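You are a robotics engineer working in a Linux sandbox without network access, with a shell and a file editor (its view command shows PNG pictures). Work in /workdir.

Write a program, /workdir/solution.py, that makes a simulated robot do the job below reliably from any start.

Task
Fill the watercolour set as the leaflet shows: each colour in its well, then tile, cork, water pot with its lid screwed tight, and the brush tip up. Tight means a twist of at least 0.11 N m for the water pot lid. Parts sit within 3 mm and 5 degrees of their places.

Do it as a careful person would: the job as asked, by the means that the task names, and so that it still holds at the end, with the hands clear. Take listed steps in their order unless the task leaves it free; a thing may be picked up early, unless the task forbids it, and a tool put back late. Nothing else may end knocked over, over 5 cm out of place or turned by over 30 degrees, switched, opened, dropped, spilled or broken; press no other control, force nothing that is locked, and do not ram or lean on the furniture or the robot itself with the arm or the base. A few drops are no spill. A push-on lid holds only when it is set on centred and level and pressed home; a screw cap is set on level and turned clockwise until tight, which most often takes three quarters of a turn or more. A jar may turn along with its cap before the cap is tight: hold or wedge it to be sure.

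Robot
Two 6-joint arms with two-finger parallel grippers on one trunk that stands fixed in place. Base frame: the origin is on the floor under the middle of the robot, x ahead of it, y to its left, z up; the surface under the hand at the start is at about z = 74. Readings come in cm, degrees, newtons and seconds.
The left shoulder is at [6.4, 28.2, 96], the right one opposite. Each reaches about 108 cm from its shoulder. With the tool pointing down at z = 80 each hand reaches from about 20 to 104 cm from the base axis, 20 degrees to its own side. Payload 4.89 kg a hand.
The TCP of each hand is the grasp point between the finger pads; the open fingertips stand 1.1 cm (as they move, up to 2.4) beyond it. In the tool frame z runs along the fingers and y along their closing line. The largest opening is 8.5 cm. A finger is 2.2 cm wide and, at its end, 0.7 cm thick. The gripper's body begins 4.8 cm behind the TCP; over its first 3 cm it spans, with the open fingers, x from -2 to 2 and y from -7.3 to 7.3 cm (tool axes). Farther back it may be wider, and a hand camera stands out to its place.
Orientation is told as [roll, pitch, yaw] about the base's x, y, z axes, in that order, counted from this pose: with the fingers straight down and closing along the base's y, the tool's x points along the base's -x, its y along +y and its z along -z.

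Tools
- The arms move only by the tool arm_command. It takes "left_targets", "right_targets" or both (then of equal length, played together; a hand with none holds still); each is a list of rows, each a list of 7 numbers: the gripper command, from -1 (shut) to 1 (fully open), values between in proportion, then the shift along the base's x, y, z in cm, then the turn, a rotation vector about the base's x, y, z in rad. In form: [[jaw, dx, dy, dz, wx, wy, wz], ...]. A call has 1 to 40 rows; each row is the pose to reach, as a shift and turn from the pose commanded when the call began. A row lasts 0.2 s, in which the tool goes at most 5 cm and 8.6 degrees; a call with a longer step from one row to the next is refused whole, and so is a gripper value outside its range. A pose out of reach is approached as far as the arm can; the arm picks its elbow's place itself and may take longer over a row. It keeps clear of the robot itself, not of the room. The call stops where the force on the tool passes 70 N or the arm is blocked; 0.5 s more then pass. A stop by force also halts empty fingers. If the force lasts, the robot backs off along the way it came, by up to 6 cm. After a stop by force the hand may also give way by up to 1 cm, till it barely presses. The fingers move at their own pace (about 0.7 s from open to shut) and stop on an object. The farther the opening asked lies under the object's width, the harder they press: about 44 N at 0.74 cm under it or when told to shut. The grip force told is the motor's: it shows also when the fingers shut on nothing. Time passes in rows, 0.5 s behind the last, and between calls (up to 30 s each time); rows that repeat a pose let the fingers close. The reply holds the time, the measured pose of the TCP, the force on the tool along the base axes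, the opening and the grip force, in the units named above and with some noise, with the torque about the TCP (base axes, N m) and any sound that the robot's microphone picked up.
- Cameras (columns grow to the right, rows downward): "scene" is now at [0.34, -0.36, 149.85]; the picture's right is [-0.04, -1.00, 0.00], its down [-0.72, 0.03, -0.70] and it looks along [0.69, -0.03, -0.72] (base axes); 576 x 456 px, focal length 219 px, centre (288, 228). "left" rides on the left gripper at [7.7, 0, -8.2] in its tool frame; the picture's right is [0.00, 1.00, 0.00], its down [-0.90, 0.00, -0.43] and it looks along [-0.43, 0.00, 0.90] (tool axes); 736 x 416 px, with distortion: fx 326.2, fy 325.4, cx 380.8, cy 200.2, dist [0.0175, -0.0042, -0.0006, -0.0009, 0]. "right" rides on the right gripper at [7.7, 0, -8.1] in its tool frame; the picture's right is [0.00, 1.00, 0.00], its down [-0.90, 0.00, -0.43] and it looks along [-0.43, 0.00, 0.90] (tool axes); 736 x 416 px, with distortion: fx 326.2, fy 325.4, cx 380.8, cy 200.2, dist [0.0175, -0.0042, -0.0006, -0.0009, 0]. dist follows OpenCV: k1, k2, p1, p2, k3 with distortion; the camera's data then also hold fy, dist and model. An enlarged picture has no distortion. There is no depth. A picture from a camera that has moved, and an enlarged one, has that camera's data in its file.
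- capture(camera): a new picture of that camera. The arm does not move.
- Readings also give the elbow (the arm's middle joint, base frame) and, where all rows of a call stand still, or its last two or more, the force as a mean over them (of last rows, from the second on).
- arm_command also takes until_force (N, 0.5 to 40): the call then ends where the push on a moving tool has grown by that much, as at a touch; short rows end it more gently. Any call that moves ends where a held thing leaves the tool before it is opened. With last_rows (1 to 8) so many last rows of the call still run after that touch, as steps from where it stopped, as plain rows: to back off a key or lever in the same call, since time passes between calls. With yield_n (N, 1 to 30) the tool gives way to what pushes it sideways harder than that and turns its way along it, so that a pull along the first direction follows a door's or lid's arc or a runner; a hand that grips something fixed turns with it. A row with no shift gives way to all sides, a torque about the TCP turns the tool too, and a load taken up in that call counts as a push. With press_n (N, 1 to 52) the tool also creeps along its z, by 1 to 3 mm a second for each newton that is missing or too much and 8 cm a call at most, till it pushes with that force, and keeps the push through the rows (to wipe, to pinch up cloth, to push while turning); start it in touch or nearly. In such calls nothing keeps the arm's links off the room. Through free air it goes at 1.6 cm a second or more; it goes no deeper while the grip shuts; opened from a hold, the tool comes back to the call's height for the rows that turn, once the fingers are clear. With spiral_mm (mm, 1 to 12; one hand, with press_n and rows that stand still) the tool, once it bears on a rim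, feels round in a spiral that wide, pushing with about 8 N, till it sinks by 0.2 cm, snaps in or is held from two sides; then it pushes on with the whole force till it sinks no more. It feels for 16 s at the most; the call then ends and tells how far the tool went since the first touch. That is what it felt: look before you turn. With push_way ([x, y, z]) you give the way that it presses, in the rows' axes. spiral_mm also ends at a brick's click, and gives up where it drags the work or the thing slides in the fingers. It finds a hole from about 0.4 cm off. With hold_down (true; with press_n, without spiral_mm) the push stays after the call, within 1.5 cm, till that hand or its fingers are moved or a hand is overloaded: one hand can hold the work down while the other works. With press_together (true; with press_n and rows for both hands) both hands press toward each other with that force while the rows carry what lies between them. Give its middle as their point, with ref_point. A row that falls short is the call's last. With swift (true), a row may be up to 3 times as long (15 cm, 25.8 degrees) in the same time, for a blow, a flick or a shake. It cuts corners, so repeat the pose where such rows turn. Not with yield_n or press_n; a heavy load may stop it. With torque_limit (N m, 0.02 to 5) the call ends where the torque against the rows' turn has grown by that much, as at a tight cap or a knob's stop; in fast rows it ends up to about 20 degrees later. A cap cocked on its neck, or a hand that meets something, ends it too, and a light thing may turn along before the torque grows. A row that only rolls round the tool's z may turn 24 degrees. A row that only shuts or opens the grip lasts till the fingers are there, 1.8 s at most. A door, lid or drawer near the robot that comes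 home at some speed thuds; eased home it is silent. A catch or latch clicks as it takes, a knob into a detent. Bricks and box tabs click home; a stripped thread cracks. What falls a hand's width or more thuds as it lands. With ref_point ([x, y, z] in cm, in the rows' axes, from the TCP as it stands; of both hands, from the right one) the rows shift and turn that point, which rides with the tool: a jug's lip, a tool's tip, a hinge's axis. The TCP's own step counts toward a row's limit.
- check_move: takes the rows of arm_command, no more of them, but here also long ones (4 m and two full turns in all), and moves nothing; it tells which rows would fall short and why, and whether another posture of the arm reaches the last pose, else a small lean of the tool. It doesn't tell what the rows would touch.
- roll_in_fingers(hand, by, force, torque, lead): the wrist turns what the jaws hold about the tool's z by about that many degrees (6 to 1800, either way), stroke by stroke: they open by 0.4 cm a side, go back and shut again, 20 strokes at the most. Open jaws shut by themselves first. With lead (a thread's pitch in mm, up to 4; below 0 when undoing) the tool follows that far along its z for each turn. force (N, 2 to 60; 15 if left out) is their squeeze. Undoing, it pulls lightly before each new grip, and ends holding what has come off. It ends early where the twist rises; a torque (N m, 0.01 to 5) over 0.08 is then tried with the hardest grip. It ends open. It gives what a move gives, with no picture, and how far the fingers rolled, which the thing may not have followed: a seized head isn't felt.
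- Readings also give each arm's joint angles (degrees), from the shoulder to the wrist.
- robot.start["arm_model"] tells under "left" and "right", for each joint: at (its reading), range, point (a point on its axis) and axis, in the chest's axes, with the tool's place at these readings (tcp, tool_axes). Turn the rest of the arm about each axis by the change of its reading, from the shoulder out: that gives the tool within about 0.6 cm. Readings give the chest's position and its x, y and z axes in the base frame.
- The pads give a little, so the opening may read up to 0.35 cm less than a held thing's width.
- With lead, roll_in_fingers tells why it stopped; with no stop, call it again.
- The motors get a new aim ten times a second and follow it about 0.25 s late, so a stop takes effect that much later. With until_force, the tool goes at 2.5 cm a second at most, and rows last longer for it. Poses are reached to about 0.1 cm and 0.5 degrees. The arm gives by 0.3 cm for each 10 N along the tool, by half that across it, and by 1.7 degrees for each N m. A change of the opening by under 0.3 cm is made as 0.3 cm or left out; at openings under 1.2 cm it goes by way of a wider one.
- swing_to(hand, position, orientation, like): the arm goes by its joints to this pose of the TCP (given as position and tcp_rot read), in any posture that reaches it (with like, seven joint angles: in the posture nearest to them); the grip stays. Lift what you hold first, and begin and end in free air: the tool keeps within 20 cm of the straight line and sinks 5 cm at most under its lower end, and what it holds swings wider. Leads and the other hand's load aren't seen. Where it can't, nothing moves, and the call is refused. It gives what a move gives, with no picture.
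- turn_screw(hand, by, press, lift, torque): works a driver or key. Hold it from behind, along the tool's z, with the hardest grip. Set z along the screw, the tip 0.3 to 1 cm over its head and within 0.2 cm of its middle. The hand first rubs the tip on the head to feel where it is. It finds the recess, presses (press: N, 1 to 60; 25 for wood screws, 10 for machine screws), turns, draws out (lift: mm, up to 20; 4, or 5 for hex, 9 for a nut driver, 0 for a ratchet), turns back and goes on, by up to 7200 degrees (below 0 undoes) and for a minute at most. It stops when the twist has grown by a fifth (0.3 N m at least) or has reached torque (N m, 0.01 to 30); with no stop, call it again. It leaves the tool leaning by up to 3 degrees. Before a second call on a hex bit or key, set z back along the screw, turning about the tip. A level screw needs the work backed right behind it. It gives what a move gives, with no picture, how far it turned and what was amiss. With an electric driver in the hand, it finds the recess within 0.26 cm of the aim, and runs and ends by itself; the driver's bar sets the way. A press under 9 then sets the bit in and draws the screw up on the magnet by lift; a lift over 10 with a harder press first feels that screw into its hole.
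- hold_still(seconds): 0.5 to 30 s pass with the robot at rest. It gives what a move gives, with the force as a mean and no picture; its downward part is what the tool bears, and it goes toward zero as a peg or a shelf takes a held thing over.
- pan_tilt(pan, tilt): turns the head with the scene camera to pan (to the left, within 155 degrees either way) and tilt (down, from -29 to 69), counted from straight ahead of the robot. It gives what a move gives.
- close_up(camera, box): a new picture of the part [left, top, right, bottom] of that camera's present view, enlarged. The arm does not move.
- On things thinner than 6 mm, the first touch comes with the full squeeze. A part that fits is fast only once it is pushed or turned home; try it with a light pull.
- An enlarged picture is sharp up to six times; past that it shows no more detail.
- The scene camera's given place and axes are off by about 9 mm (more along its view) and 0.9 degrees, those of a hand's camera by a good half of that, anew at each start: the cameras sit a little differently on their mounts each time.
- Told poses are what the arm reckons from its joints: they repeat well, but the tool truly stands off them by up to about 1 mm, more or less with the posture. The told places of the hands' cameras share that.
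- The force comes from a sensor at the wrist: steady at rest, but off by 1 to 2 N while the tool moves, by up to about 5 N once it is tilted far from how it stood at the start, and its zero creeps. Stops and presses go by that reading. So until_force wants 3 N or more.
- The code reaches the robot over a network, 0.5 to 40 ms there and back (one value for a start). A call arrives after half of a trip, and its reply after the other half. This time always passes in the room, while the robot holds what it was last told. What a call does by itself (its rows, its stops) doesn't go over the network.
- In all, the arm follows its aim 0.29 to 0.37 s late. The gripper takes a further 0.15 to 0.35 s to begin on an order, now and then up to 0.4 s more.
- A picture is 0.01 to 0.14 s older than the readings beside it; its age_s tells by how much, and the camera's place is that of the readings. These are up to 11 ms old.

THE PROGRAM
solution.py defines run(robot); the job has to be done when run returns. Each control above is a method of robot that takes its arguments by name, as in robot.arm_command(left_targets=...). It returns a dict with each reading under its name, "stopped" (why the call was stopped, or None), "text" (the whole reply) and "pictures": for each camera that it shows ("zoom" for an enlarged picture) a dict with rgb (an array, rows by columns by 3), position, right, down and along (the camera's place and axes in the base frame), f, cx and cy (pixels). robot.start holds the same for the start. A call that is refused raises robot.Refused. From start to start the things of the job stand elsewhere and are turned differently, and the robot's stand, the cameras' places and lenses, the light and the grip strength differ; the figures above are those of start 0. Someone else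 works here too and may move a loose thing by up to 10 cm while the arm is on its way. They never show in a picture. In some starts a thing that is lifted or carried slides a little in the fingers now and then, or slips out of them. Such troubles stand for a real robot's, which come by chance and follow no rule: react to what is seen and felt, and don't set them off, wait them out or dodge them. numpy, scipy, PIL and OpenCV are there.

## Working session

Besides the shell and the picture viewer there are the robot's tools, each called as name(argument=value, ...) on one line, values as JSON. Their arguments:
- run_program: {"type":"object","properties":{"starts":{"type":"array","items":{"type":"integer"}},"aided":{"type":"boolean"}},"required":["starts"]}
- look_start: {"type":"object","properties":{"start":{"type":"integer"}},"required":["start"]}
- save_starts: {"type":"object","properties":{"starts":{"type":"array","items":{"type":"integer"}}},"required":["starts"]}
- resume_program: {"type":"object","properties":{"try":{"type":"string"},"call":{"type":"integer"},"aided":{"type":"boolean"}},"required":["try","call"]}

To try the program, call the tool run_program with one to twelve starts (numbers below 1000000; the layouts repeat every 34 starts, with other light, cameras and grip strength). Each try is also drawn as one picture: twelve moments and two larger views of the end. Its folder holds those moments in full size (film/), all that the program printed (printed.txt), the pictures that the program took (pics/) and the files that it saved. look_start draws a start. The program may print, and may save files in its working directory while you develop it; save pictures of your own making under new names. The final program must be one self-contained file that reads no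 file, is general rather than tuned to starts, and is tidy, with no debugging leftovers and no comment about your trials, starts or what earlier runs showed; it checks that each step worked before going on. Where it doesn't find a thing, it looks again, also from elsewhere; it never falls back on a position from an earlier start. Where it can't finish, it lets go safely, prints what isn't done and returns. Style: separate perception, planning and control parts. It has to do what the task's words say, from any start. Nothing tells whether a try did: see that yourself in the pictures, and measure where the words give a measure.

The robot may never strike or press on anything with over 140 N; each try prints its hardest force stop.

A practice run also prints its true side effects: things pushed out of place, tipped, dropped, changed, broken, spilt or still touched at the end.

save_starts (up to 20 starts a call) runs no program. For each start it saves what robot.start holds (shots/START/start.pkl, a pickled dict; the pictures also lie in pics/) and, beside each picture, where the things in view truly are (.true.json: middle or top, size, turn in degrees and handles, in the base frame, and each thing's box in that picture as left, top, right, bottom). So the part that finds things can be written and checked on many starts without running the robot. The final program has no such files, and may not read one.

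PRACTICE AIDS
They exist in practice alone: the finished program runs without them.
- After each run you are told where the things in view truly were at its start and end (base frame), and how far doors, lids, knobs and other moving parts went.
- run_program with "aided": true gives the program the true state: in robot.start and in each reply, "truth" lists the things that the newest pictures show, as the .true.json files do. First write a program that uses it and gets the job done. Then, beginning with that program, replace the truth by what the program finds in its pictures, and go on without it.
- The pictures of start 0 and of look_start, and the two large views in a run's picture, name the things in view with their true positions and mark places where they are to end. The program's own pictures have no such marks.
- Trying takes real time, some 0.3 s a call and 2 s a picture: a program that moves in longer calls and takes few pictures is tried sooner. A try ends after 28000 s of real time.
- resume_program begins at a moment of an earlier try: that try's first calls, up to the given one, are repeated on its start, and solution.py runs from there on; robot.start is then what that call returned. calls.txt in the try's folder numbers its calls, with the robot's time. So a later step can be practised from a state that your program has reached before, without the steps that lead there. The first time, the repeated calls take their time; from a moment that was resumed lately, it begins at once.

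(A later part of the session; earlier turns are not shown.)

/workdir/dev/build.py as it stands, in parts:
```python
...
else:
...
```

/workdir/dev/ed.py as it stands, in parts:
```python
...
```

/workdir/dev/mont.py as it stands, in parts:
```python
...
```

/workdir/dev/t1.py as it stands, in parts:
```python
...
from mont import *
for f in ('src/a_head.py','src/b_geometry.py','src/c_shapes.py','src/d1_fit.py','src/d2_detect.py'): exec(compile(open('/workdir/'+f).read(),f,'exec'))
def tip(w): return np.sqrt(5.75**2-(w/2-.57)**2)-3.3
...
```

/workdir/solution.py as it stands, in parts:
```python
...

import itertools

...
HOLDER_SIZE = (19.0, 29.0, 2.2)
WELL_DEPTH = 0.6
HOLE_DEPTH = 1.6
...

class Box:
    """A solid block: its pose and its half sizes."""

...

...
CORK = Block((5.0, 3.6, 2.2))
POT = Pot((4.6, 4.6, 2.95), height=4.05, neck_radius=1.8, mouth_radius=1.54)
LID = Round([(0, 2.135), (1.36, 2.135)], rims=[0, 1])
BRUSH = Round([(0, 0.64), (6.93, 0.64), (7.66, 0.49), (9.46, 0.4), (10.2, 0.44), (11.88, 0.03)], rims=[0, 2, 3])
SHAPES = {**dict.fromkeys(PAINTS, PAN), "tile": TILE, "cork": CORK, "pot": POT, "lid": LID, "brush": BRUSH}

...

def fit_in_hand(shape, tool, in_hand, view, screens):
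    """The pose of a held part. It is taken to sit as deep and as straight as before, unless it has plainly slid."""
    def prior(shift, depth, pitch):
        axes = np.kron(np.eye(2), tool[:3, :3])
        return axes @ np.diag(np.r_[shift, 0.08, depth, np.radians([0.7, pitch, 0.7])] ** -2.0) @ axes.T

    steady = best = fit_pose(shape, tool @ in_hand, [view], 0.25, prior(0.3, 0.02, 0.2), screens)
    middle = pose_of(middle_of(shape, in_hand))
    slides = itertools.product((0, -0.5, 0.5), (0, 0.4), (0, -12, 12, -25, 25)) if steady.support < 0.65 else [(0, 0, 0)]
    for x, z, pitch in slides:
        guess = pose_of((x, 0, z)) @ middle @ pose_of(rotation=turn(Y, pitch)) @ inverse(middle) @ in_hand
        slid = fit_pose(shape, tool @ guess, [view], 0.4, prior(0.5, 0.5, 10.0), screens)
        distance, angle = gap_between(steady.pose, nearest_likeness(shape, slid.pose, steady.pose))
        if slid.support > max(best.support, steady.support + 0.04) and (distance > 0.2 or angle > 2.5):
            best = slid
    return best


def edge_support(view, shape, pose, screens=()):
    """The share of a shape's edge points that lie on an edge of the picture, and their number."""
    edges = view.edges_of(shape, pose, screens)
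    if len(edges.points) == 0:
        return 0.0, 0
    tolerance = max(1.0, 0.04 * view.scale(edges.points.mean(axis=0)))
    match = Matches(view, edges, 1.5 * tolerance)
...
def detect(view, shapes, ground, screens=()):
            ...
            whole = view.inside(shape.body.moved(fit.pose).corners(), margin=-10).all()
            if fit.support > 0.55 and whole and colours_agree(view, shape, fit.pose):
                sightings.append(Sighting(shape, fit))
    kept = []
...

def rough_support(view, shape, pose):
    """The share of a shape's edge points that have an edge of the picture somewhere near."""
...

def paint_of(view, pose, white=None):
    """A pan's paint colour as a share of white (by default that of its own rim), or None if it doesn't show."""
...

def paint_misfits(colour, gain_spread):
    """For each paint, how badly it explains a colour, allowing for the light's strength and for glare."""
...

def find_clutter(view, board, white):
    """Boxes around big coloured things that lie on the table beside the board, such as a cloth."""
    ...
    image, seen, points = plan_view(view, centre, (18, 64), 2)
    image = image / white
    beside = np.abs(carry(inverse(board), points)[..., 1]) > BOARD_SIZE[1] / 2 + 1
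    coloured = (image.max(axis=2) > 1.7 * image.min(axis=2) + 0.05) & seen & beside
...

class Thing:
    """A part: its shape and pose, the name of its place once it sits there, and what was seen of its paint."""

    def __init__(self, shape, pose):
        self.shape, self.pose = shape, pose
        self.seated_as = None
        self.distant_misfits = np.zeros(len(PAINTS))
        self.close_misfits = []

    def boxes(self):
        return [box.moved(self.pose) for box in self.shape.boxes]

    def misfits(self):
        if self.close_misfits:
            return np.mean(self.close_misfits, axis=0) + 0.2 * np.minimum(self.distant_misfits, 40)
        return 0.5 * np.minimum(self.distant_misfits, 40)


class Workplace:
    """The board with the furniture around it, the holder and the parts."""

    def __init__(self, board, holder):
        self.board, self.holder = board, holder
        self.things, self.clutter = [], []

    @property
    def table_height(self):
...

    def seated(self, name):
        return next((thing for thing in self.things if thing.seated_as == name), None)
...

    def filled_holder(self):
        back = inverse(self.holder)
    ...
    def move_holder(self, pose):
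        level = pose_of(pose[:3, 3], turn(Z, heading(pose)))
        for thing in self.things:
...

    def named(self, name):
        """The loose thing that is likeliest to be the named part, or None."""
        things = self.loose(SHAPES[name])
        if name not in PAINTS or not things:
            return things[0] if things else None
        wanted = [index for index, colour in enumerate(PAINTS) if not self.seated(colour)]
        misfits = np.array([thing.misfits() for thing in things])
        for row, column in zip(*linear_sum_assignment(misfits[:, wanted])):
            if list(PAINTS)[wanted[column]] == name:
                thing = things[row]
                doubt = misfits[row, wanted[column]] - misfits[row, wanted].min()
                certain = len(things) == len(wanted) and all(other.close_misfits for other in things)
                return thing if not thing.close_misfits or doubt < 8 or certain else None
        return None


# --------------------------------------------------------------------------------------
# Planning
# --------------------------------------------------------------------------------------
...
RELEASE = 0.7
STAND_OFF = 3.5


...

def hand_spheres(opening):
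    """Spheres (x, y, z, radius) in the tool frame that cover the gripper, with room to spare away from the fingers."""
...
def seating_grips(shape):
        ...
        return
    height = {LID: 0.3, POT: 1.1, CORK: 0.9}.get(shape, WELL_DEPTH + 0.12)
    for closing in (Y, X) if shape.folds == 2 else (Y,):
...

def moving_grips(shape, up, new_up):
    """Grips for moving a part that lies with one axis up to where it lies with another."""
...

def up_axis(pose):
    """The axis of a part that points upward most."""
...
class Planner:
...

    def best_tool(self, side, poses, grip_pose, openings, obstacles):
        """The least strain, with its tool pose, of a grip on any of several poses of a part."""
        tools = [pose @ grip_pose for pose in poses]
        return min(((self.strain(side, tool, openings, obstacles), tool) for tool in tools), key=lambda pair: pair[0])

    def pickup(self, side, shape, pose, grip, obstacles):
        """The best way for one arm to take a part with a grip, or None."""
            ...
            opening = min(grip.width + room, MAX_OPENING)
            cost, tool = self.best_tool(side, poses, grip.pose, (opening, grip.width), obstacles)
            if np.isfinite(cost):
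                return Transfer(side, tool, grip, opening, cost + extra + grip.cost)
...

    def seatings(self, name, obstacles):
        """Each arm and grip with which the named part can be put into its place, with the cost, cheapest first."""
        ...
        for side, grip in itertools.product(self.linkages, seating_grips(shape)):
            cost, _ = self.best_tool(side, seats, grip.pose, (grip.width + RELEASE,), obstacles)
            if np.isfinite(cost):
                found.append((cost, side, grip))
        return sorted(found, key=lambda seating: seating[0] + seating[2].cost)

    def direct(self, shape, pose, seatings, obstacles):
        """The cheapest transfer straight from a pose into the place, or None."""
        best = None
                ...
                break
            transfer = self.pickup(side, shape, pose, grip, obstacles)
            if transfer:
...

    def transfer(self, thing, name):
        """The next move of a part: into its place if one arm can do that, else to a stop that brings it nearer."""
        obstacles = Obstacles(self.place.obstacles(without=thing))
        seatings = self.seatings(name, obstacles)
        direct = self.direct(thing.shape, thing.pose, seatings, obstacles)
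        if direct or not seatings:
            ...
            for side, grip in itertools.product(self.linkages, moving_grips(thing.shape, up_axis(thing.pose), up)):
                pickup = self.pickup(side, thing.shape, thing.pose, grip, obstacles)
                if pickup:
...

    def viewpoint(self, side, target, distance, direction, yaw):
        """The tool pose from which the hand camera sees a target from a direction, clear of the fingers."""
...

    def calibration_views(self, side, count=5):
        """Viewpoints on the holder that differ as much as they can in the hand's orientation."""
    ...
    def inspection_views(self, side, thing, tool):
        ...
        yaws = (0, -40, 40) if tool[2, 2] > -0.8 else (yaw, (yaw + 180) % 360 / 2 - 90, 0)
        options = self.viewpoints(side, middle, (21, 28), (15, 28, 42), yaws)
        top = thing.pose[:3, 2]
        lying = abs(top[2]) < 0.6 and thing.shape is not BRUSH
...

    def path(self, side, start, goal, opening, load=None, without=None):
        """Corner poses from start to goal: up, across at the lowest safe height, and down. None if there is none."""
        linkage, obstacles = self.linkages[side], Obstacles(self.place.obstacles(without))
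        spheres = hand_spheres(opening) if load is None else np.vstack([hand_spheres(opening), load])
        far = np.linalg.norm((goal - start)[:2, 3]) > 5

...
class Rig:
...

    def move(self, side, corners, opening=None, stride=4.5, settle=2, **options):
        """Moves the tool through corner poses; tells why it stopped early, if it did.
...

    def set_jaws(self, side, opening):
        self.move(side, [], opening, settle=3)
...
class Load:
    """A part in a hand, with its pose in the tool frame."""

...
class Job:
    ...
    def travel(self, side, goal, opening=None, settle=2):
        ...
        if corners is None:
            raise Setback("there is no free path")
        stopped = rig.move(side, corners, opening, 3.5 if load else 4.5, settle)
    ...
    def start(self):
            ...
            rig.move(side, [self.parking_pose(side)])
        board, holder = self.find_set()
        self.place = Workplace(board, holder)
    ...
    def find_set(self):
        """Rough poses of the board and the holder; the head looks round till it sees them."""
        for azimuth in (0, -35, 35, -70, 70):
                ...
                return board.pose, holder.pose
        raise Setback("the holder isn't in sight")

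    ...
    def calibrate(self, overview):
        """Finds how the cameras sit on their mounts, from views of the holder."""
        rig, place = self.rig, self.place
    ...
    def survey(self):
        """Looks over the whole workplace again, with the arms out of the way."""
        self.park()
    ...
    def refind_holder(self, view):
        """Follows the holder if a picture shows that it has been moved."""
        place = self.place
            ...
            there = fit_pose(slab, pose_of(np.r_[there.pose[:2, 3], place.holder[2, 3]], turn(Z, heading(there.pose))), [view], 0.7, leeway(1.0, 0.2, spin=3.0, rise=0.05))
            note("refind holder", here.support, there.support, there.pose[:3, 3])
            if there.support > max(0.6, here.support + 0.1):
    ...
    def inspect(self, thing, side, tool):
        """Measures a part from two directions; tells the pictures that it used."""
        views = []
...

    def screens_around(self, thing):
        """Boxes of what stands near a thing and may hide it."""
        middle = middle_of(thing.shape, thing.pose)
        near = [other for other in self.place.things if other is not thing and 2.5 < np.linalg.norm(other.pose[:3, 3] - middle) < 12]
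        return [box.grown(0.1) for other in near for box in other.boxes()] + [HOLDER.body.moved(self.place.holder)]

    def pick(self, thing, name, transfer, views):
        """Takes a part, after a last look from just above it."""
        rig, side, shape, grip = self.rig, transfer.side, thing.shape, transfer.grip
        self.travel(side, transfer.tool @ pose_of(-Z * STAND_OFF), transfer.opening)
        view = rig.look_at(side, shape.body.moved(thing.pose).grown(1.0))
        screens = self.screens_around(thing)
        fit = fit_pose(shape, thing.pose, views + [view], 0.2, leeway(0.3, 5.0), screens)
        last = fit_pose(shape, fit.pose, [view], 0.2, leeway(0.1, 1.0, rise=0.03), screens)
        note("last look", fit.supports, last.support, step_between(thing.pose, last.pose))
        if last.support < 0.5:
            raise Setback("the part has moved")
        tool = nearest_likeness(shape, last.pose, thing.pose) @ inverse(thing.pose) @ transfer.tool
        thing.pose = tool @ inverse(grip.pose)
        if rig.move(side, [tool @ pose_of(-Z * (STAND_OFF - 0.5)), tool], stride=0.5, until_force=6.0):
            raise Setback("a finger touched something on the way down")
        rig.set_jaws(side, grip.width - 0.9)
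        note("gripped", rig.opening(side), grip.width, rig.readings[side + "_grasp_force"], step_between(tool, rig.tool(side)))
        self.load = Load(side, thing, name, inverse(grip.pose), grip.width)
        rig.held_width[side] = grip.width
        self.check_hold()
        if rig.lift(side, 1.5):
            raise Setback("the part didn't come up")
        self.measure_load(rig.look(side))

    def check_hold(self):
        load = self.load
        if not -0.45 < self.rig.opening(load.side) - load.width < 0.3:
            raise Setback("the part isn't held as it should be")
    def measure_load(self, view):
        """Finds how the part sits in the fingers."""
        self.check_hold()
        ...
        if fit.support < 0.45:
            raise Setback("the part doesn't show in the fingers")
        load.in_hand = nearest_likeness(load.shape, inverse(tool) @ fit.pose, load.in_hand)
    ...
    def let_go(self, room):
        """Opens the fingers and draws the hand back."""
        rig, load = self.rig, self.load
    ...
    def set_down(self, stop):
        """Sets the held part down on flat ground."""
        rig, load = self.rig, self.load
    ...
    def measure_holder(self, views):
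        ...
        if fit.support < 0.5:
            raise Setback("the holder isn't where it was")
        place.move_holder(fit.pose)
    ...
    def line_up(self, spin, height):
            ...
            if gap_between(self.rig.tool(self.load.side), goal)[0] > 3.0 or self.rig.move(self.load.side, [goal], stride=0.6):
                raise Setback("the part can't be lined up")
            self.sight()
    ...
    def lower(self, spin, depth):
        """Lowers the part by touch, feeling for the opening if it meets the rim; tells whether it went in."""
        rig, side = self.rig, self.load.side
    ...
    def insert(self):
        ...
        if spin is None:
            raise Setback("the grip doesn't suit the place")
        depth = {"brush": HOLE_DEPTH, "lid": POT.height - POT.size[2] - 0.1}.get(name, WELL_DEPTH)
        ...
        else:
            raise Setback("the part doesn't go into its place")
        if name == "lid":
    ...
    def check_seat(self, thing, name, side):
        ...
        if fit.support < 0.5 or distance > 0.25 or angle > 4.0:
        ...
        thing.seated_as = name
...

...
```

```bash
cd /workdir
cat > src/h_job.py <<'E'

# --------------------------------------------------------------------------------------
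# Control: the job, step by step
# --------------------------------------------------------------------------------------

class Load:
    """A part in a hand, with its pose in the tool frame."""

    def __init__(self, side, thing, name, in_hand, width):
        self.side, self.thing, self.name, self.in_hand, self.width = side, thing, name, in_hand, width
        self.shape = thing.shape

    def tool_for(self, pose):
        return pose @ inverse(self.in_hand)


class Job:
    """Runs the leaflet's steps. One arm works at a time; the other waits at the side."""

    def __init__(self, robot):
        self.rig = Rig(robot)
        self.place = self.planner = self.load = self.working = None

    # Moving about

    def parking_pose(self, side):
        outward = self.rig.linkages[side].outward
        return pose_of((36, 54 * outward, 108), turn(Z, 20 * outward) @ TOOL_DOWN)

    def park(self):
        side = self.working
        if side:
            try:
                self.travel(side, self.parking_pose(side))
            except Setback:
                self.rig.lift(side, 12)
                self.rig.move(side, [self.parking_pose(side)], stride=3.0)
            self.working = None

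    def travel(self, side, goal, opening=None):
        """Takes a hand, with what it holds, to a pose."""
        if self.working != side:
            self.park()
        self.working = side
        rig, load = self.rig, self.load
        if load:
            spheres = np.vstack([hand_spheres(load.width), load_spheres(load.shape, load.in_hand)])
        else:
            spheres = hand_spheres(max(rig.opening(side), opening or 0))
        corners = self.planner.path(side, rig.aims[side], goal, spheres, load and load.thing)
        if corners is None:
            raise Setback("there is no free path")
        stopped = rig.move(side, corners, opening, 3.5 if load else 4.5)
        if stopped or gap_between(rig.tool(side), goal)[0] > 0.6:
            raise Setback(f"the hand didn't arrive ({stopped})")

    # Getting to know the workplace

    def start(self):
        rig = self.rig
        for side in SIDES:
            rig.move(side, [self.parking_pose(side)])
        self.working = None
        self.place = Workplace(*self.find_set())
        self.planner = Planner(rig.linkages, rig.cameras, self.place)
        rig.face(self.place.board[:3, 3] - 10 * X)
        overview = self.overview()
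        self.calibrate(overview)
        self.take_stock(overview)
        self.sweep(lambda: not self.place.missing())

    def find_set(self):
        """Rough poses of the board and the holder; the head looks round till it sees them."""
        for azimuth in (0, -35, 35, -70, 70):
            centre = turn(Z, azimuth) @ (72, 0, TABLE_HEIGHT + BOARD_SIZE[2] + HOLDER_SIZE[2])
            self.rig.face(centre)
            view = self.rig.panorama(Box(pose_of(centre, turn(Z, azimuth)), (33, 66, 0)).corners(), 650)
            holder = find_slab(view, HOLDER, centre, (28, 45), range(0, 360, 3))
            under = holder.pose[:3, 3] - Z * HOLDER_SIZE[2]
            board = find_slab(view, BOARD, under, (12, 28), np.arange(-45, 45, 1.5) + azimuth)
            note("find_set", holder.support, board.support)
            if holder.support > 0.6 and board.support > 0.4:
                return board.pose, holder.pose
        raise Setback("the holder isn't in sight")

    def overview(self):
        area = Box.between((-40, -52, 0), (26, 52, 2)).moved(self.place.board)
        return self.rig.panorama(area.corners(), 1250)

    def calibrate(self, overview):
        """Finds how the cameras sit on their mounts, from views of the holder."""
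        rig, place = self.rig, self.place
        views = [overview]
        for side in SIDES:
            for tool in self.planner.calibration_views(side):
                self.travel(side, tool)
                views.append(rig.look_at(side, HOLDER.body.moved(place.holder).grown(-2 * (X + Y)), most=1.5))
        seen = []
        for view in views:
            rough = find_slab(view, HOLDER, place.holder[:3, 3], (13, 13), heading(place.holder) + np.arange(-45, 46, 3))
            seen.append((view, fit_pose(HOLDER, rough.pose, [view], 0.15, leeway(2.0, 3.0))))
        note("calibration", [round(fit.support, 2) for _, fit in seen])
        seen = [(view, fit) for view, fit in seen if fit.support > 0.6]
        if {view.camera for view, _ in seen} != set(rig.mounts):
            raise Setback("a camera doesn't show the holder")
        holder, mounts = calibrate(*zip(*seen), levelled(seen[-1][1].pose))
        rig.mounts.update(mounts)
        place.move_holder(holder)
        overview.pose = overview.told @ rig.mounts["scene"]
        level = holder[2, 3] - HOLDER_SIZE[2]
        board = find_slab(overview, BOARD, np.r_[place.board[:2, 3], level], (4, 4), heading(place.board) + np.arange(-3, 4)).pose
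        place.board = pose_of(overview.at_height(overview.project(board[:3, 3]), level), turn(Z, heading(board)))
        note("holder", holder[:3, 3], heading(holder), "board", place.board[:3, 3], heading(place.board))

    def take_stock(self, view):
        """Brings the list of things up to date from an overview."""
        place = self.place
        place.clutter = find_clutter(view, place.board)
        for thing in list(place.things):
            fit = fit_pose(thing.shape, thing.pose, [view], 0.3, leeway(0.15, 1.5, rise=0.08), place.screens_around(thing))
            if fit.supports and fit.support < (0.4 if thing.seated_as else 0.55):
                note("gone", thing, thing.seated_as, fit.support)
                if thing.seated_as:
                    thing.seated_as = None
                else:
                    place.things.remove(thing)
        self.add_sightings(view)

    def add_sightings(self, view):
        place = self.place
        shapes = [shape for shape in KINDS if place.wanted(shape)]
        for sighting in detect(view, shapes, place.ground):
            if sighting.support > 0.62 and not any(overlap(sighting, thing) for thing in place.things):
                thing = Thing(sighting.shape, sighting.pose, sighting.support)
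                if thing.shape is PAN:
                    thing.note_paint(paint_of(view, thing.pose), close=False)
                place.things.append(thing)
                note("seen", thing, sighting.support, paint_of(view, thing.pose) if thing.shape is PAN else "")

    def survey(self):
        """Looks over the whole workplace again, with the arms out of the way."""
        self.park()
        view = self.overview()
        self.refind_holder(view)
        self.take_stock(view)

    def refind_holder(self, view):
        """Follows the holder if a picture shows that it has been moved."""
        place = self.place
        slab, level = place.filled_holder(), place.holder[2, 3]
        here = fit_pose(slab, place.holder, [view], 0.3, leeway(0.3, 0.2, spin=1.0, rise=0.05))
        if here.support < 0.7:
            rough = find_slab(view, slab, place.holder[:3, 3], (14, 14), heading(place.holder) + np.arange(-60, 61, 3))
            guess = pose_of(np.r_[rough.pose[:2, 3], level], turn(Z, heading(rough.pose)))
            there = fit_pose(slab, guess, [view], 0.7, leeway(1.0, 0.2, spin=3.0, rise=0.05))
            note("refind holder", here.support, there.support, there.pose[:3, 3])
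            here = there if there.support > here.support + 0.1 else here
        if here.support > 0.55 and max(gap_between(here.pose, place.holder)) > 0.3:
            place.move_holder(here.pose)

    def sweep(self, found):
        """Looks from above with the hands' cameras, first at what the head can't see, till `found` says so."""
        for x, y in ((10, 0), (10, 19), (10, 38), (-8, 38), (-8, 19), (-8, 0), (-8, -19), (10, -19), (10, -38), (-8, -38),
                     (-26, -38), (-26, -19), (-26, 0), (-26, 19), (-26, 38)):
            if found():
                return
            point = carry(self.place.board, (x, y, 0))
            options = [(strain + 1.5 * (side != self.working), side, tool) for side in SIDES
                       for tool, _, strain in self.planner.viewpoints(side, point, (32,), (12, 28), (-30, 0, 30))]
            if options:
                _, side, tool = min(options, key=lambda option: option[0])
                self.travel(side, tool, MAX_OPENING)
                self.add_sightings(self.rig.look_at(side, Box(pose_of(point), (11, 16, 1))))

    def search(self, name):
        self.survey()
        self.sweep(lambda: self.place.named(name))
        if not self.place.named(name):
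            for thing in self.place.things:
                thing.doubts = min(thing.doubts, 1)
            raise Setback("the part isn't in sight")

    # Taking a part

    def inspect(self, thing, side, tool):
        """Measures a part from two directions; tells the pictures that it used."""
        views = []
        for viewpoint in self.planner.inspection_views(side, thing, tool):
            self.travel(side, viewpoint, MAX_OPENING)
            views.append(self.rig.look_at(side, thing.shape.body.moved(thing.pose).grown(2.2), most=3.0))
        fit = measure_part(thing.shape, thing.pose, views, self.place.ground, self.place.screens_around(thing))
        note("inspect", thing, fit.supports, Thing(thing.shape, fit.pose, 0))
        if len(fit.supports) < 2 or min(fit.supports) < 0.45 or fit.support < 0.6:
            thing.doubts += 1
            raise Setback("the part isn't where it was seen")
        thing.pose = fit.pose
        if thing.shape is PAN:
            for view in views:
                thing.note_paint(paint_of(view, thing.pose), close=True)
            note("colours", [paint_of(view, thing.pose) for view in views], list(PAINTS)[thing.misfits().argmin()], np.sort(thing.misfits())[:2])
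        return views

    def grasp(self, thing, name, transfer, views):
        """Closes the fingers on a part, after a last look from just above it."""
        rig, side, shape, grip = self.rig, transfer.side, thing.shape, transfer.grip
        self.travel(side, transfer.tool @ pose_of(-Z * STAND_OFF), transfer.opening)
        view = rig.look_at(side, shape.body.moved(thing.pose).grown(1.0), most=2.0)
        screens = self.place.screens_around(thing)
        views = [other for other in views if other.camera == side] + [view]
        fit = fit_pose(shape, thing.pose, views, 0.2, leeway(0.1, 0.5), screens)
        last = fit_pose(shape, fit.pose, [view], 0.2, leeway(0.1, 0.2, spin=1.0, rise=0.02), screens)
        note("last look", fit.supports, last.support, step_between(thing.pose, last.pose))
        if last.support < 0.5:
            raise Setback("the part isn't where it was measured")
        tool = nearest_likeness(shape, last.pose, thing.pose) @ inverse(thing.pose) @ transfer.tool
        thing.pose = tool @ inverse(grip.pose)
        if rig.move(side, [tool @ pose_of(-Z * (STAND_OFF - 0.5)), tool], stride=0.5, until_force=6.0):
            thing.shunned.append(tool)
            raise Setback("a finger touched something on the way down")
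        rig.set_jaws(side, grip.width - SQUEEZE)
        note("gripped", rig.opening(side), grip.width, rig.readings[side + "_grasp_force"], step_between(tool, rig.tool(side)))
        if not rig.holds(side, grip.width):
            rig.set_jaws(side, transfer.opening)
            thing.shunned.append(tool)
            raise Setback("the fingers didn't close on the part")
        in_hand = inverse(rig.tool(side)) @ thing.pose
        in_hand[1, 3] -= middle_of(shape, in_hand)[1]
        self.load = Load(side, thing, name, in_hand, grip.width)
        rig.held_width[side] = grip.width

    def check_hold(self):
        if not self.rig.holds(self.load.side, self.load.width):
            raise Setback("the part has slipped out")

    def measure_load(self, view):
        """Finds how the part sits in the fingers."""
        self.check_hold()
        load, tool = self.load, self.rig.tool_in(view)
        fit = fit_in_hand(load.shape, tool, load.in_hand, view, [HOLDER.body.moved(self.place.holder).grown(-0.05)])
        note("in hand", fit.supports, step_between(load.in_hand, inverse(tool) @ fit.pose))
        if fit.support < 0.4:
            raise Setback("the part doesn't show in the fingers")
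        load.in_hand = nearest_likeness(load.shape, inverse(tool) @ fit.pose, load.in_hand)
        load.thing.pose = tool @ load.in_hand

    # Putting a part down

    def let_go(self, room):
        """Opens the fingers and draws the hand back."""
        rig, load = self.rig, self.load
        load.thing.pose = rig.tool(load.side) @ load.in_hand
        rig.set_jaws(load.side, load.width + room)
        self.load, rig.held_width[load.side] = None, None
        rig.draw_back(load.side, STAND_OFF)

    def set_down(self, stop):
        """Sets the held part down on flat ground."""
        rig, load = self.rig, self.load
        self.travel(load.side, load.tool_for(shifted(stop, 1.5 * Z)))
        self.measure_load(rig.look(load.side))
        way = [load.tool_for(shifted(stop, height * Z)) for height in (0.6, -0.3)]
        rig.move(load.side, way, stride=0.2, settle=1, until_force=4.0)
        self.let_go(1.2)
        load.thing.pose = stop

    def put_aside(self):
        """Sets the held part down on free ground, or failing that on whatever is under it."""
        rig, load = self.rig, self.load
        try:
            rig.lift(load.side, 1.5)
            stop = self.planner.resting_stop(load, rig.tool(load.side))
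            if stop is not None:
                self.set_down(stop)
        except Setback as setback:
            print(f"{load.name}: {setback}")
        if self.load and rig.holds(load.side, load.width):
            rig.move(load.side, [shifted(rig.aims[load.side], -15 * Z)], stride=0.4, until_force=4.0)
            self.let_go(1.2)

    # Putting a part into its place

    def measure_holder(self, view):
        place = self.place
        screens = [box.grown(0.25) for thing in place.things for box in thing.boxes()
                   if np.linalg.norm(thing.pose[:3, 3] - place.holder[:3, 3]) < 28]
        fit = fit_pose(HOLDER, place.holder, [view], 0.3, leeway(0.3, 0.15, spin=1.0, rise=0.05), screens)
        note("holder", fit.supports, step_between(place.holder, fit.pose))
        if fit.support < 0.5:
            raise Setback("the holder isn't where it was")
        place.move_holder(fit.pose)

    def sight(self):
        """Measures the held part and its place in one picture."""
        load, place = self.load, self.place
        view = self.rig.look(load.side)
        self.measure_load(view)
        self.measure_holder(view)
        if load.name == "lid":
            pot = place.seated("pot")
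            screens = [box.grown(0.15) for box in load.thing.boxes()] + place.screens_around(pot)
            fit = fit_pose(POT, pot.pose, [view], 0.15, leeway(0.1, 0.2, spin=1.0, rise=0.02), screens)
            note("pot", fit.supports, step_between(pot.pose, fit.pose))
            if fit.support < 0.4:
                raise Setback("the pot isn't where it was")
            pot.pose = fit.pose

    def tool_over_seat(self, spin, height):
        return self.load.tool_for(shifted(self.place.seat(self.load.name) @ spin, height * Z))

    def line_up(self, spin, height):
        """Holds the part at a height over its seat, till a picture shows it in line."""
        rig, side = self.rig, self.load.side
        for _ in range(4):
            goal = self.tool_over_seat(spin, height)
            if gap_between(rig.tool(side), goal)[0] > 4.0 or rig.move(side, [goal], stride=0.6):
                raise Setback("the part can't be lined up")
            self.sight()
            distance, angle = gap_between(goal, self.tool_over_seat(spin, height))
            if distance < 0.12 and angle < 1.5:
                return

    def lower(self, spin, depth):
        """Lowers the part by touch, feeling for the opening if it meets the rim; tells whether it went in."""
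        rig, side = self.rig, self.load.side
        seated = self.tool_over_seat(spin, 0)

        def on_rim():
            return rig.tool(side)[2, 3] - seated[2, 3] > depth - min(0.4 * depth, 0.5)

        rig.move(side, [shifted(seated, (depth + 0.25) * Z), shifted(seated, -0.3 * Z)], stride=0.12, settle=1, until_force=4.0)
        note("down", rig.force(side), step_between(seated, rig.tool(side)))
        self.check_hold()
        if on_rim():
            rig.move(side, [], settle=5, press_n=8.0, spiral_mm=3.0, push_way=[0.0, 0.0, -1.0])
            note("spiral", rig.force(side), step_between(seated, rig.tool(side)))
            self.check_hold()
        return not on_rim()

    def insert(self):
        """Puts the held part into its place."""
        rig, load = self.rig, self.load
        spin = self.planner.seat_for(load)
        if spin is None:
            raise Setback("the grip doesn't suit the place")
        depth = depth_of(load.name)
        self.travel(load.side, self.tool_over_seat(spin, depth + 1.8))
        self.sight()
        for _ in range(3):
            self.line_up(spin, depth + 0.45)
            if self.lower(spin, depth):
                return
            rig.lift(load.side, 0.6)
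            self.sight()
        raise Setback("the part doesn't go into its place")

    def check_seat(self, thing, name, side):
        """Looks whether a part that was let go of sits in its place."""
        place = self.place
        self.measure_holder(self.rig.look(side))
        seat = nearest_likeness(thing.shape, place.seat(name), thing.pose)
        view = self.rig.look_at(side, thing.shape.body.moved(seat).grown(1.0), most=2.0)
        screens = place.screens_around(thing)
        held = fit_pose(thing.shape, seat, [view], 0.2, leeway(0.1, 0.3, spin=1.5, rise=0.03), screens)
        free = fit_pose(thing.shape, seat, [view], 0.5, leeway(0.4, 8.0), screens)
        fit = free if free.support > held.support + 0.1 else held
        thing.pose = nearest_likeness(thing.shape, fit.pose, seat)
        note("seated", name, held.support, free.support, step_between(seat, held.pose), step_between(seat, free.pose))
        if fit.support < 0.55 or not place.sits(thing, name):
            raise Setback("the part doesn't sit in its place")
        thing.seated_as = name

    # The lid

    def turn_lid(self, degrees, pace, **options):
        """Turns the tool clockwise about the pot's axis."""
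        side, centre = self.load.side, pose_of(self.place.seat("lid")[:3, 3])
        count = max(1, int(abs(degrees) / pace))
        turns = [centre @ pose_of(rotation=turn(Z, -degrees * (index + 1) / count)) @ inverse(centre) for index in range(count)]
        return self.rig.follow(side, [motion @ self.rig.aims[side] for motion in turns + turns[-1:]], **options)

    def regrip_lid(self):
        """Opens the fingers, turns the wrist back and takes the lid again, centred and at the same height."""
        rig, load = self.rig, self.load
        side, linkage = load.side, rig.linkages[load.side]
        lid = rig.tool(side) @ load.in_hand
        position = lid[:3, 3] + Z * (LID_GRIP_HEIGHT + 0.1 + fingertip(load.width))
        rig.set_jaws(side, load.width + 1.2)
        rig.move(side, [linkage.with_spin(position, -Z, -LID_STROKE)])
        rig.set_jaws(side, load.width - SQUEEZE)
        self.check_hold()
        load.in_hand = inverse(rig.tool(side)) @ lid

    def tighten(self, zero):
        """Turns the lid on a degree at a time; tells whether it comes to bear the twist."""
        side = self.load.side
        for _ in range(12):
            self.turn_lid(1.0, 1.0, press_n=LID_PRESS)
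            note("twist", self.rig.twist(side) - zero, self.rig.tool(side))
            if self.rig.twist(side) - zero > 1.5 * LID_TWIST:
                self.rig.call("hold_still", seconds=0.5)
                note("held twist", self.rig.twist(side) - zero)
                if self.rig.twist(side) - zero > 1.35 * LID_TWIST:
                    return True
        return False

    def screw_lid(self):
        """Turns the lid clockwise under a light push, stroke by stroke, till it is tight."""
        rig, side = self.rig, self.load.side
        zero = rig.twist(side)
        for _ in range(24):
            room = LID_STROKE - rig.linkages[side].spin(rig.tool(side))
            if room < 20:
                self.regrip_lid()
                zero = rig.twist(side)
            elif self.turn_lid(min(room - 12, 115), 3.0, press_n=LID_PRESS, torque_limit=0.8 * LID_TWIST) and self.tighten(zero):
                return
            note("stroke", rig.tool(side), rig.force(side), rig.twist(side) - zero)
            self.check_hold()
        raise Setback("the lid doesn't get tight")

    def cap(self):
        """Sets the held lid level on the pot's neck."""
        rig, load = self.rig, self.load
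        spin = self.planner.seat_for(load)
        if spin is None:
            raise Setback("the grip doesn't suit the place")
        depth = depth_of("lid")
        self.travel(load.side, self.tool_over_seat(spin, depth + 1.8))
        self.sight()
        self.line_up(spin, depth + 0.45)
        seated = self.tool_over_seat(spin, 0)
        rig.move(load.side, [shifted(seated, (depth + 0.25) * Z), seated], stride=0.12, settle=1, until_force=4.0)
        note("down", rig.force(load.side), step_between(seated, rig.tool(load.side)))
        self.check_hold()
        if rig.tool(load.side)[2, 3] - seated[2, 3] > depth - 0.3:
            raise Setback("the lid doesn't go over the neck")

    # The whole job

    def advance(self, name):
        """Brings the named part one move nearer to its place."""
        place, planner = self.place, self.planner
        thing = place.named(name)
        if thing is None:
            self.search(name)
            return
        transfer = planner.transfer(thing, name, self.working)
        side, tool = (transfer.side, transfer.tool) if transfer else planner.nearest_arm(thing)
        views = self.inspect(thing, side, tool)
        if place.named(name) is not thing:
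            return
        if name != "lid" and place.sits(thing, name):
            thing.seated_as = name
            return
        transfer = planner.transfer(thing, name, side)
        if transfer is None:
            raise Setback("no grip on the part is free")
        note("transfer", name, transfer.side, transfer.cost, transfer.opening, transfer.grip.width, transfer.tool, transfer.stop)
        on_pot = name == "lid" and gap_between(thing.pose, place.seat(name))[0] < 0.7
        self.grasp(thing, name, transfer, views)
        if not on_pot:
            if self.rig.lift(transfer.side, 1.5):
                raise Setback("the part didn't come up")
            self.measure_load(self.rig.look(transfer.side))
        if transfer.stop is not None:
            self.set_down(transfer.stop)
            return
        if name == "lid":
            if not on_pot:
                self.cap()
            self.screw_lid()
        else:
            self.insert()
        self.let_go(RELEASE)
        self.check_seat(thing, name, transfer.side)

    def clear_hands(self):
        """Sets down what is still held and draws the hand back."""
        rig, load = self.rig, self.load
        if load and rig.holds(load.side, load.width):
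            if load.name == "lid" and gap_between(rig.tool(load.side) @ load.in_hand, self.place.seat("lid"))[0] < 0.6:
                self.let_go(1.2)
            else:
                self.put_aside()
        if self.load:
            self.place.things.remove(load.thing)
            self.load, rig.held_width[load.side] = None, None
            rig.set_jaws(load.side, load.width + RELEASE)
        if self.working:
            rig.draw_back(self.working, 2.0)

    def persist(self, name):
        """Works on one part till it sits in its place or the attempts are used up."""
        for _ in range(ATTEMPTS):
            if self.place.seated(name) or (name == "lid" and not self.place.seated("pot")):
                return
            try:
                self.advance(name)
            except Setback as setback:
                print(f"{name}: {setback}; looking again")
                self.clear_hands()
                self.survey()

    def undone(self):
        return [name for name in STEPS if not (self.place and self.place.seated(name))]

    def fill(self):
        for attempt in range(3):
            try:
                self.start()
                break
            except Setback as setback:
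                print(f"{setback}; starting again")
        else:
            return
        for _ in range(3):
            for name in self.undone():
                self.persist(name)
            self.survey()
            if not self.undone():
                return


def run(robot):
    job = Job(robot)
    try:
        job.fill()
    except Setback as setback:
        print(f"Giving up: {setback}")
        job.clear_hands()
        job.park()
    print("Not done: " + ", ".join(job.undone()) if job.undone() else "The set is filled.")
E
cat > /tmp/e.py <<'E'
exec(open('/workdir/dev/ed.py').read())
between('a_head','WELL_DEPTH',None,'''WELL_DEPTH = 0.7
HOLE_DEPTH = 1.7
LID_TWIST = 0.11
ATTEMPTS = 10
''')
sub('b_geometry','class Box:','''def levelled(pose):
    return pose_of(pose[:3, 3], turn(Z, heading(pose)))


class Box:''')
sub('c_shapes','Pot((4.6, 4.6, 2.95), height=4.05,','Pot((4.6, 4.6, 3.0), height=4.1,')
sub('c_shapes','Round([(0, 2.135), (1.36, 2.135)]','Round([(0, 2.14), (1.38, 2.14)]')
sub('c_shapes','SHAPES = {','KINDS = (PAN, TILE, CORK, POT, LID, BRUSH)\nSHAPES = {')
between('d1_fit','def fit_in_hand','def edge_support','''def fit_in_hand(shape, tool, in_hand, view, screens):
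    """The pose of a held part. It is taken to sit as deep and as straight as before, unless it has plainly slid."""
    axes, middle = np.kron(np.eye(2), tool[:3, :3]), pose_of(middle_of(shape, in_hand))

    def fitted(slide, pitch, reach, depth_spread, pitch_spread):
        spreads = np.r_[0.3, 0.08, depth_spread, np.radians([0.7, pitch_spread, 0.7])]
        guess = pose_of(slide) @ middle @ pose_of(rotation=turn(Y, pitch)) @ inverse(middle) @ in_hand
        return fit_pose(shape, tool @ guess, [view], reach, axes @ np.diag(spreads ** -2.0) @ axes.T, screens)

    steady = fitted(0 * Z, 0, 0.25, 0.02, 0.2)
    down = -tool[2, :3]
    options = [(steady.support, steady)]
    others = [(0.04, fitted(length * down, 0, 0.3, 0.4, 0.2)) for length in (0.25, 0.55, 0.85)]
    if max(fit.support for _, fit in options + others) < 0.7:
        others += [(0.12, fitted(length * down + x * X, pitch, 0.4, 0.5, 10.0))
                   for length, x, pitch in itertools.product((0, 0.4), (0, -0.5, 0.5), (0, -12, 12, -25, 25))]
    for penalty, fit in others:
        distance, angle = gap_between(steady.pose, nearest_likeness(shape, fit.pose, steady.pose))
        if distance > 0.2 or angle > 3.0:
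            options.append((fit.support - penalty, fit))
    return max(options, key=lambda option: option[0])[1]


''')
sub('d2_detect','def rough_support(','''def measure_part(shape, pose, views, ground, screens):
    """The fit that best explains several close views of a part that lies near a pose."""
    guesses = [pose]
    for view in views:
        guesses += [sighting.pose for sighting in detect(view, [shape], ground, screens)
                    if np.linalg.norm(sighting.middle - middle_of(shape, pose)) < 2.5]
    if shape is PAN and pose[2, 2] < 0.7:
        guesses += [guess @ pose_of(Z * PAN.size[2], turn(X, 180)) for guess in guesses]
    sightings = [Sighting(shape, fit_pose(shape, guess, views, 0.5, screens=screens)) for guess in guesses]
    sightings = [sighting for sighting in sightings if all(colours_agree(view, shape, sighting.pose) for view in views)]
    if not sightings:
        return Fit(pose)
    return fit_pose(shape, max(sightings, key=lambda sighting: sighting.score).pose, views, 0.15, screens=screens)


def rough_support(''')
sub('d2_detect','''            if fit.support > 0.55 and whole and colours_agree(view, shape, fit.pose):
''','''            resting = fit.pose[2, 2] > 0.82 or np.abs(fit.pose[2, :3]).max() > 0.93 or shape is BRUSH
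            if fit.support > 0.55 and whole and resting and colours_agree(view, shape, fit.pose):
''')
between('d2_detect','def paint_of','def paint_misfits','''def paint_of(view, pose):
    """A pan's paint colour as a share of the white of its rim, or None if it doesn't show."""
    colour = face_colour(view, PAN.faces[0], pose)
    rim = PAN.rim.moved(pose)
    rim = rim.only(view.inside(rim.points)).past(view.eye, view.screens + [PAN.cake.moved(pose)])
    if colour is None or len(rim.points) < 10:
        return None
    whites = view.sample(view.project(rim.points))
    brighter = np.argsort(whites.sum(axis=1))[len(whites) // 2:]
    return colour / np.maximum(whites[brighter].mean(axis=0), 0.05)


''')
sub('d2_detect','def find_clutter(view, board, white):','def find_clutter(view, board):')
sub('d2_detect','''    image = image / white
''','''    image = image / np.median(image[seen & (image.mean(axis=2) > np.median(image.mean(axis=2)))], axis=0)
''')
sub('d2_detect',"image = image / np.median(image[seen & (image.mean(axis=2) > np.median(image.mean(axis=2)))], axis=0)",
"""table = carry(board, [(x, y, -BOARD_SIZE[2]) for x in range(-30, -17, 2) for y in range(-30, 31, 2)])
    image = image / np.median(view.sample(view.project(table), 2.4), axis=0)""")
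between('d3_world','class Thing','class Workplace','''class Thing:
    """A part: its shape and pose, the name of its place once it sits there, and what has been learnt of it."""

    def __init__(self, shape, pose, support):
        self.shape, self.pose, self.support = shape, pose, support
        self.seated_as = None
        self.paint_notes = []
        self.doubts = 0
        self.shunned = []

    def boxes(self):
        return [box.moved(self.pose) for box in self.shape.boxes]

    def note_paint(self, colour, close):
        if colour is not None:
            self.paint_notes.append(np.minimum(paint_misfits(colour, 0.12 if close else 0.15), 40))

    def misfits(self):
        """How badly each paint explains what was seen."""
        return np.mean(self.paint_notes, axis=0) if self.paint_notes else np.full(len(PAINTS), 10.0)

    def distrust(self):
        return 6 * self.doubts + 20 * max(0, 0.85 - self.support)


''')
between('d3_world','    def seated(self','    def filled_holder','''    def screens_around(self, thing):
        """Boxes of what stands near a thing and may hide it."""
        middle = middle_of(thing.shape, thing.pose)
        near = [other for other in self.things
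                if other is not thing and 1.5 < np.linalg.norm(middle_of(other.shape, other.pose) - middle) < 14]
        return [box.grown(0.1) for other in near for box in other.boxes()] + [HOLDER.body.moved(self.holder)]

    def seated(self, name):
        return next((thing for thing in self.things if thing.seated_as == name), None)

    def loose(self, shape):
        return [thing for thing in self.things if thing.shape is shape and not thing.seated_as and thing.doubts < 3]

    def wanted(self, shape):
        """The names of the parts of a shape that aren't in their places yet."""
        return [name for name in STEPS if SHAPES[name] is shape and not self.seated(name)]

    def missing(self):
        return [name for name in STEPS if not self.seated(name) and not self.named(name)]

    def seat(self, name):
        """The pose in which a part is to end."""
        if name == "lid":
            foot = self.seated("pot").pose if self.seated("pot") else self.seat("pot")
            return pose_of(carry(foot, Z * POT.size[2]), self.holder[:3, :3])
        return self.holder @ pose_of(np.r_[PLACES[name], -depth_of(name)])

    def sits(self, thing, name):
        seat = self.seat(name)
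        distance, angle = gap_between(nearest_likeness(thing.shape, thing.pose, seat), seat)
        return distance < 0.25 and angle < 4.0

''')
sub('d3_world','level = pose_of(pose[:3, 3], turn(Z, heading(pose)))','level = levelled(pose)')
between('d3_world','    def named(',None,'''    def named(self, name):
        """The loose thing that is likeliest to be the named part, or None. The paints are shared out all at once."""
        things = self.loose(SHAPES[name])
        if name not in PAINTS or not things:
            return min(things, key=Thing.distrust, default=None)
        wanted = self.wanted(PAN)
        columns = [list(PAINTS).index(colour) for colour in wanted]
        costs = np.array([thing.misfits()[columns] + thing.distrust() for thing in things])
        for row, column in zip(*linear_sum_assignment(costs)):
            if wanted[column] == name and things[row].misfits()[columns[column]] < 30:
                return things[row]
        return None


def depth_of(name):
    """How far a part goes down into its place, or the lid over the neck."""
    return {"brush": HOLE_DEPTH, "lid": POT.height - POT.size[2]}.get(name, WELL_DEPTH)
''')
sub('e_kin','STAND_OFF = 3.5\n','''SQUEEZE = 0.9
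STAND_OFF = 3.5
LID_GRIP_HEIGHT = 0.3
LID_STROKE = 150
LID_PRESS = 4.0
''')
between('f_plan','    height = {LID: 0.3','def moving_grips','''    heights = {LID: (LID_GRIP_HEIGHT,), POT: (1.1, 2.0), CORK: (0.9, 1.4)}.get(shape, (0.45, 0.8))
    for closing, height in itertools.product((Y, X) if shape.folds == 2 else (Y,), heights):
        for pitch in (0,) if shape is LID else (0, 8, -8, 16, -16):
            if np.abs(closing) @ shape.size < 7:
                grip = block_grip(shape, closing, turn(closing, pitch) @ -Z, [(Z, height)])
                grip.cost = abs(pitch) / 6 + 0.5 * (closing is X) + 1.5 * (height > heights[0])
                yield grip


''')
sub('f_plan','''    def best_tool(self, side, poses, grip_pose, openings, obstacles):
        """The least strain, with its tool pose, of a grip on any of several poses of a part."""
        tools = [pose @ grip_pose for pose in poses]
        return min(((self.strain(side, tool, openings, obstacles), tool) for tool in tools), key=lambda pair: pair[0])

    def pickup(self, side, shape, pose, grip, obstacles):''','''    def best_tool(self, side, poses, grip_pose, openings, obstacles, shunned=()):
        """The least strain, with its tool pose, of a grip on any of several poses of a part."""
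        options = []
        for tool in (pose @ grip_pose for pose in poses):
            failures = sum(distance < 1.5 and angle < 25 for distance, angle in (gap_between(tool, bad) for bad in shunned))
            options.append((self.strain(side, tool, openings, obstacles) + 4 * failures, tool))
        return min(options, key=lambda option: option[0], default=(np.inf, None))

    def pickup(self, side, shape, pose, grip, obstacles, shunned=()):''')
sub('f_plan',"(opening, grip.width), obstacles)\n","(opening, grip.width), obstacles, shunned)\n")
sub('f_plan','''    def seatings(self, name, obstacles):''','''    def seatings(self, name, obstacles, preferred=None):''')
sub('f_plan',"found.append((cost, side, grip))","found.append((cost + 0.8 * (side != preferred), side, grip))")
sub('f_plan',"def direct(self, shape, pose, seatings, obstacles):","def direct(self, shape, pose, seatings, obstacles, shunned=()):")
sub('f_plan',"transfer = self.pickup(side, shape, pose, grip, obstacles)","transfer = self.pickup(side, shape, pose, grip, obstacles, shunned)")
sub('f_plan',"def transfer(self, thing, name):","def transfer(self, thing, name, preferred):")
sub('f_plan','''        seatings = self.seatings(name, obstacles)
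        direct = self.direct(thing.shape, thing.pose, seatings, obstacles)''','''        seatings = self.seatings(name, obstacles, preferred)
        direct = self.direct(thing.shape, thing.pose, seatings, obstacles, thing.shunned)''')
sub('f_plan',"pickup = self.pickup(side, thing.shape, thing.pose, grip, obstacles)","pickup = self.pickup(side, thing.shape, thing.pose, grip, obstacles, thing.shunned)")
sub('f_plan','    def viewpoint(self,','''    def resting_stop(self, load, tool):
        """Where a held part can be set down as it is held, or None."""
        up = up_axis(tool @ load.in_hand)
        ups = [X, -X] if load.shape is BRUSH else [Z] if up[2] > 0 else [Z, up]
        return self.stop_for(load.thing, load.name, load.side, inverse(load.in_hand), load.width, ups)[1]

    def seat_for(self, load):
        """Which of the like poses of its place suits a held part, as a turn in the place's frame; None if none does."""
        obstacles = Obstacles([box.grown(-0.15) for box in self.place.obstacles(without=load.thing)])
        seat = self.place.seat(load.name)
        seats = likenesses(load.shape, seat)
        if load.shape is LID:
            seats = [like for like in seats if self.linkages[load.side].spin(load.tool_for(like)) < 30 - LID_STROKE]
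        raised = [shifted(like, fingers_first(load) * Z) for like in seats]
        cost, tool = self.best_tool(load.side, raised, inverse(load.in_hand), (load.width + RELEASE,), obstacles)
        return pose_of(rotation=seat[:3, :3].T @ (tool @ load.in_hand)[:3, :3]) if np.isfinite(cost) else None

    def nearest_arm(self, thing):
        """The arm that reaches a thing most easily, and a tool pose over it."""
        tool = pose_of(thing.pose[:3, 3], TOOL_DOWN)
        return max(self.linkages, key=lambda side: self.linkages[side].slack(tool)), tool

    def viewpoint(self,''')
sub('f_plan','''            cost, _ = self.best_tool(side, seats, grip.pose, (grip.width + RELEASE,), obstacles)
''','''            raised = [shifted(seat, fingers_first(name, grip.pose, grip.width) * Z) for seat in seats]
            cost, _ = self.best_tool(side, raised, grip.pose, (grip.width + RELEASE,), obstacles)
''')
sub('f_plan',"fingers_first(load) * Z","fingers_first(load.name, inverse(load.in_hand), load.width) * Z")
sub('f_plan','def up_axis(','''def fingers_first(name, grip_pose, width):
    """How far over its seat a part still is when the fingertips are about to meet the holder."""
    lowest = carry(grip_pose, [(x, 0, fingertip(width)) for x in (-1.05, 1.05)])[:, 2].min()
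    return 0.0 if name == "lid" else float(np.clip(depth_of(name) + 0.12 - lowest, 0, 0.5))


def up_axis(''')
sub('f_plan','''    def path(self, side, start, goal, opening, load=None, without=None):''','''    def path(self, side, start, goal, spheres, without=None):''')
sub('f_plan','''        spheres = hand_spheres(opening) if load is None else np.vstack([hand_spheres(opening), load])
''','')
sub('f_plan','''        options = self.viewpoints(side, middle, (21, 28), (15, 28, 42), yaws)
''','''        options = self.viewpoints(side, middle, (21, 28), (15, 28, 42), np.add(yaws, 50 * thing.doubts * (-1) ** thing.doubts))
''')
between('g_rig','    def move(self','    def set_jaws','''    def twist(self, side):
        """The torque with which the work resists a clockwise turn."""
        return self.readings[side + "_moment"][2]

    def holds(self, side, width):
        return -0.45 < self.opening(side) - width < 0.3

    def follow(self, side, poses, **options):
        """Moves the tool through poses, a row for each; tells why it stopped early, if it did.

        Rows count from the pose last commanded, which isn't told: `aims` follows it, drawn toward the readings.
        """
        jaw = 2 * self.openings[side] / MAX_OPENING - 1
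        while poses:
            origin, count = self.aims[side], 1
            while count < min(len(poses), 40) and gap_between(origin, poses[count])[1] < 160:
                count += 1
            rows = [[jaw] + step_between(origin, pose).tolist() for pose in poses[:count]]
            stopped = self.call("arm_command", **{side + "_targets": rows}, **options)
            self.aims[side], poses = poses[count - 1], poses[count:]
            if stopped or "press_n" in options:
                self.aims[side] = self.tool(side)
                return stopped
        error = step_between(self.aims[side], self.tool(side))
        self.aims[side] = nudged(self.aims[side], error * (0.3 if np.linalg.norm(error[:3]) < 0.12 else 1.0))
        return None

    def move(self, side, corners, opening=None, stride=4.5, settle=2, **options):
        """Moves the tool through corner poses, in rows no longer than a stride."""
        if opening is not None:
            self.openings[side] = float(np.clip(opening, 0, MAX_OPENING))
        poses, last = [], self.aims[side]
        for corner in corners:
            if max(gap_between(last, corner)) > 1e-3:
                poses += poses[-1:] + self.linkages[side].steps(last, corner, stride)
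                last = corner
        return self.follow(side, poses + [last] * settle, **options)

    def lift(self, side, height):
        return self.move(side, [shifted(self.aims[side], height * Z)], stride=0.75)

    def draw_back(self, side, length):
        return self.move(side, [self.aims[side] @ pose_of(-Z * length)], stride=1.2)

''')
sub('f_plan','def hand_spheres(opening):','@functools.lru_cache(maxsize=256)\ndef hand_spheres(opening):')
sub('a_head','import itertools','import functools\nimport itertools')
E
python3 /tmp/e.py && python3 dev/build.py && python3 -c "
import solution" && python3 dev/replay.py 8 40 | cut -c1-150
```

```text
6: find_set 0.94 0.69
15: PRINT the hand didn't arrive (None); starting again
the hand didn't arrive (None); starting again
diverged at 16: arm_command for close_up
```

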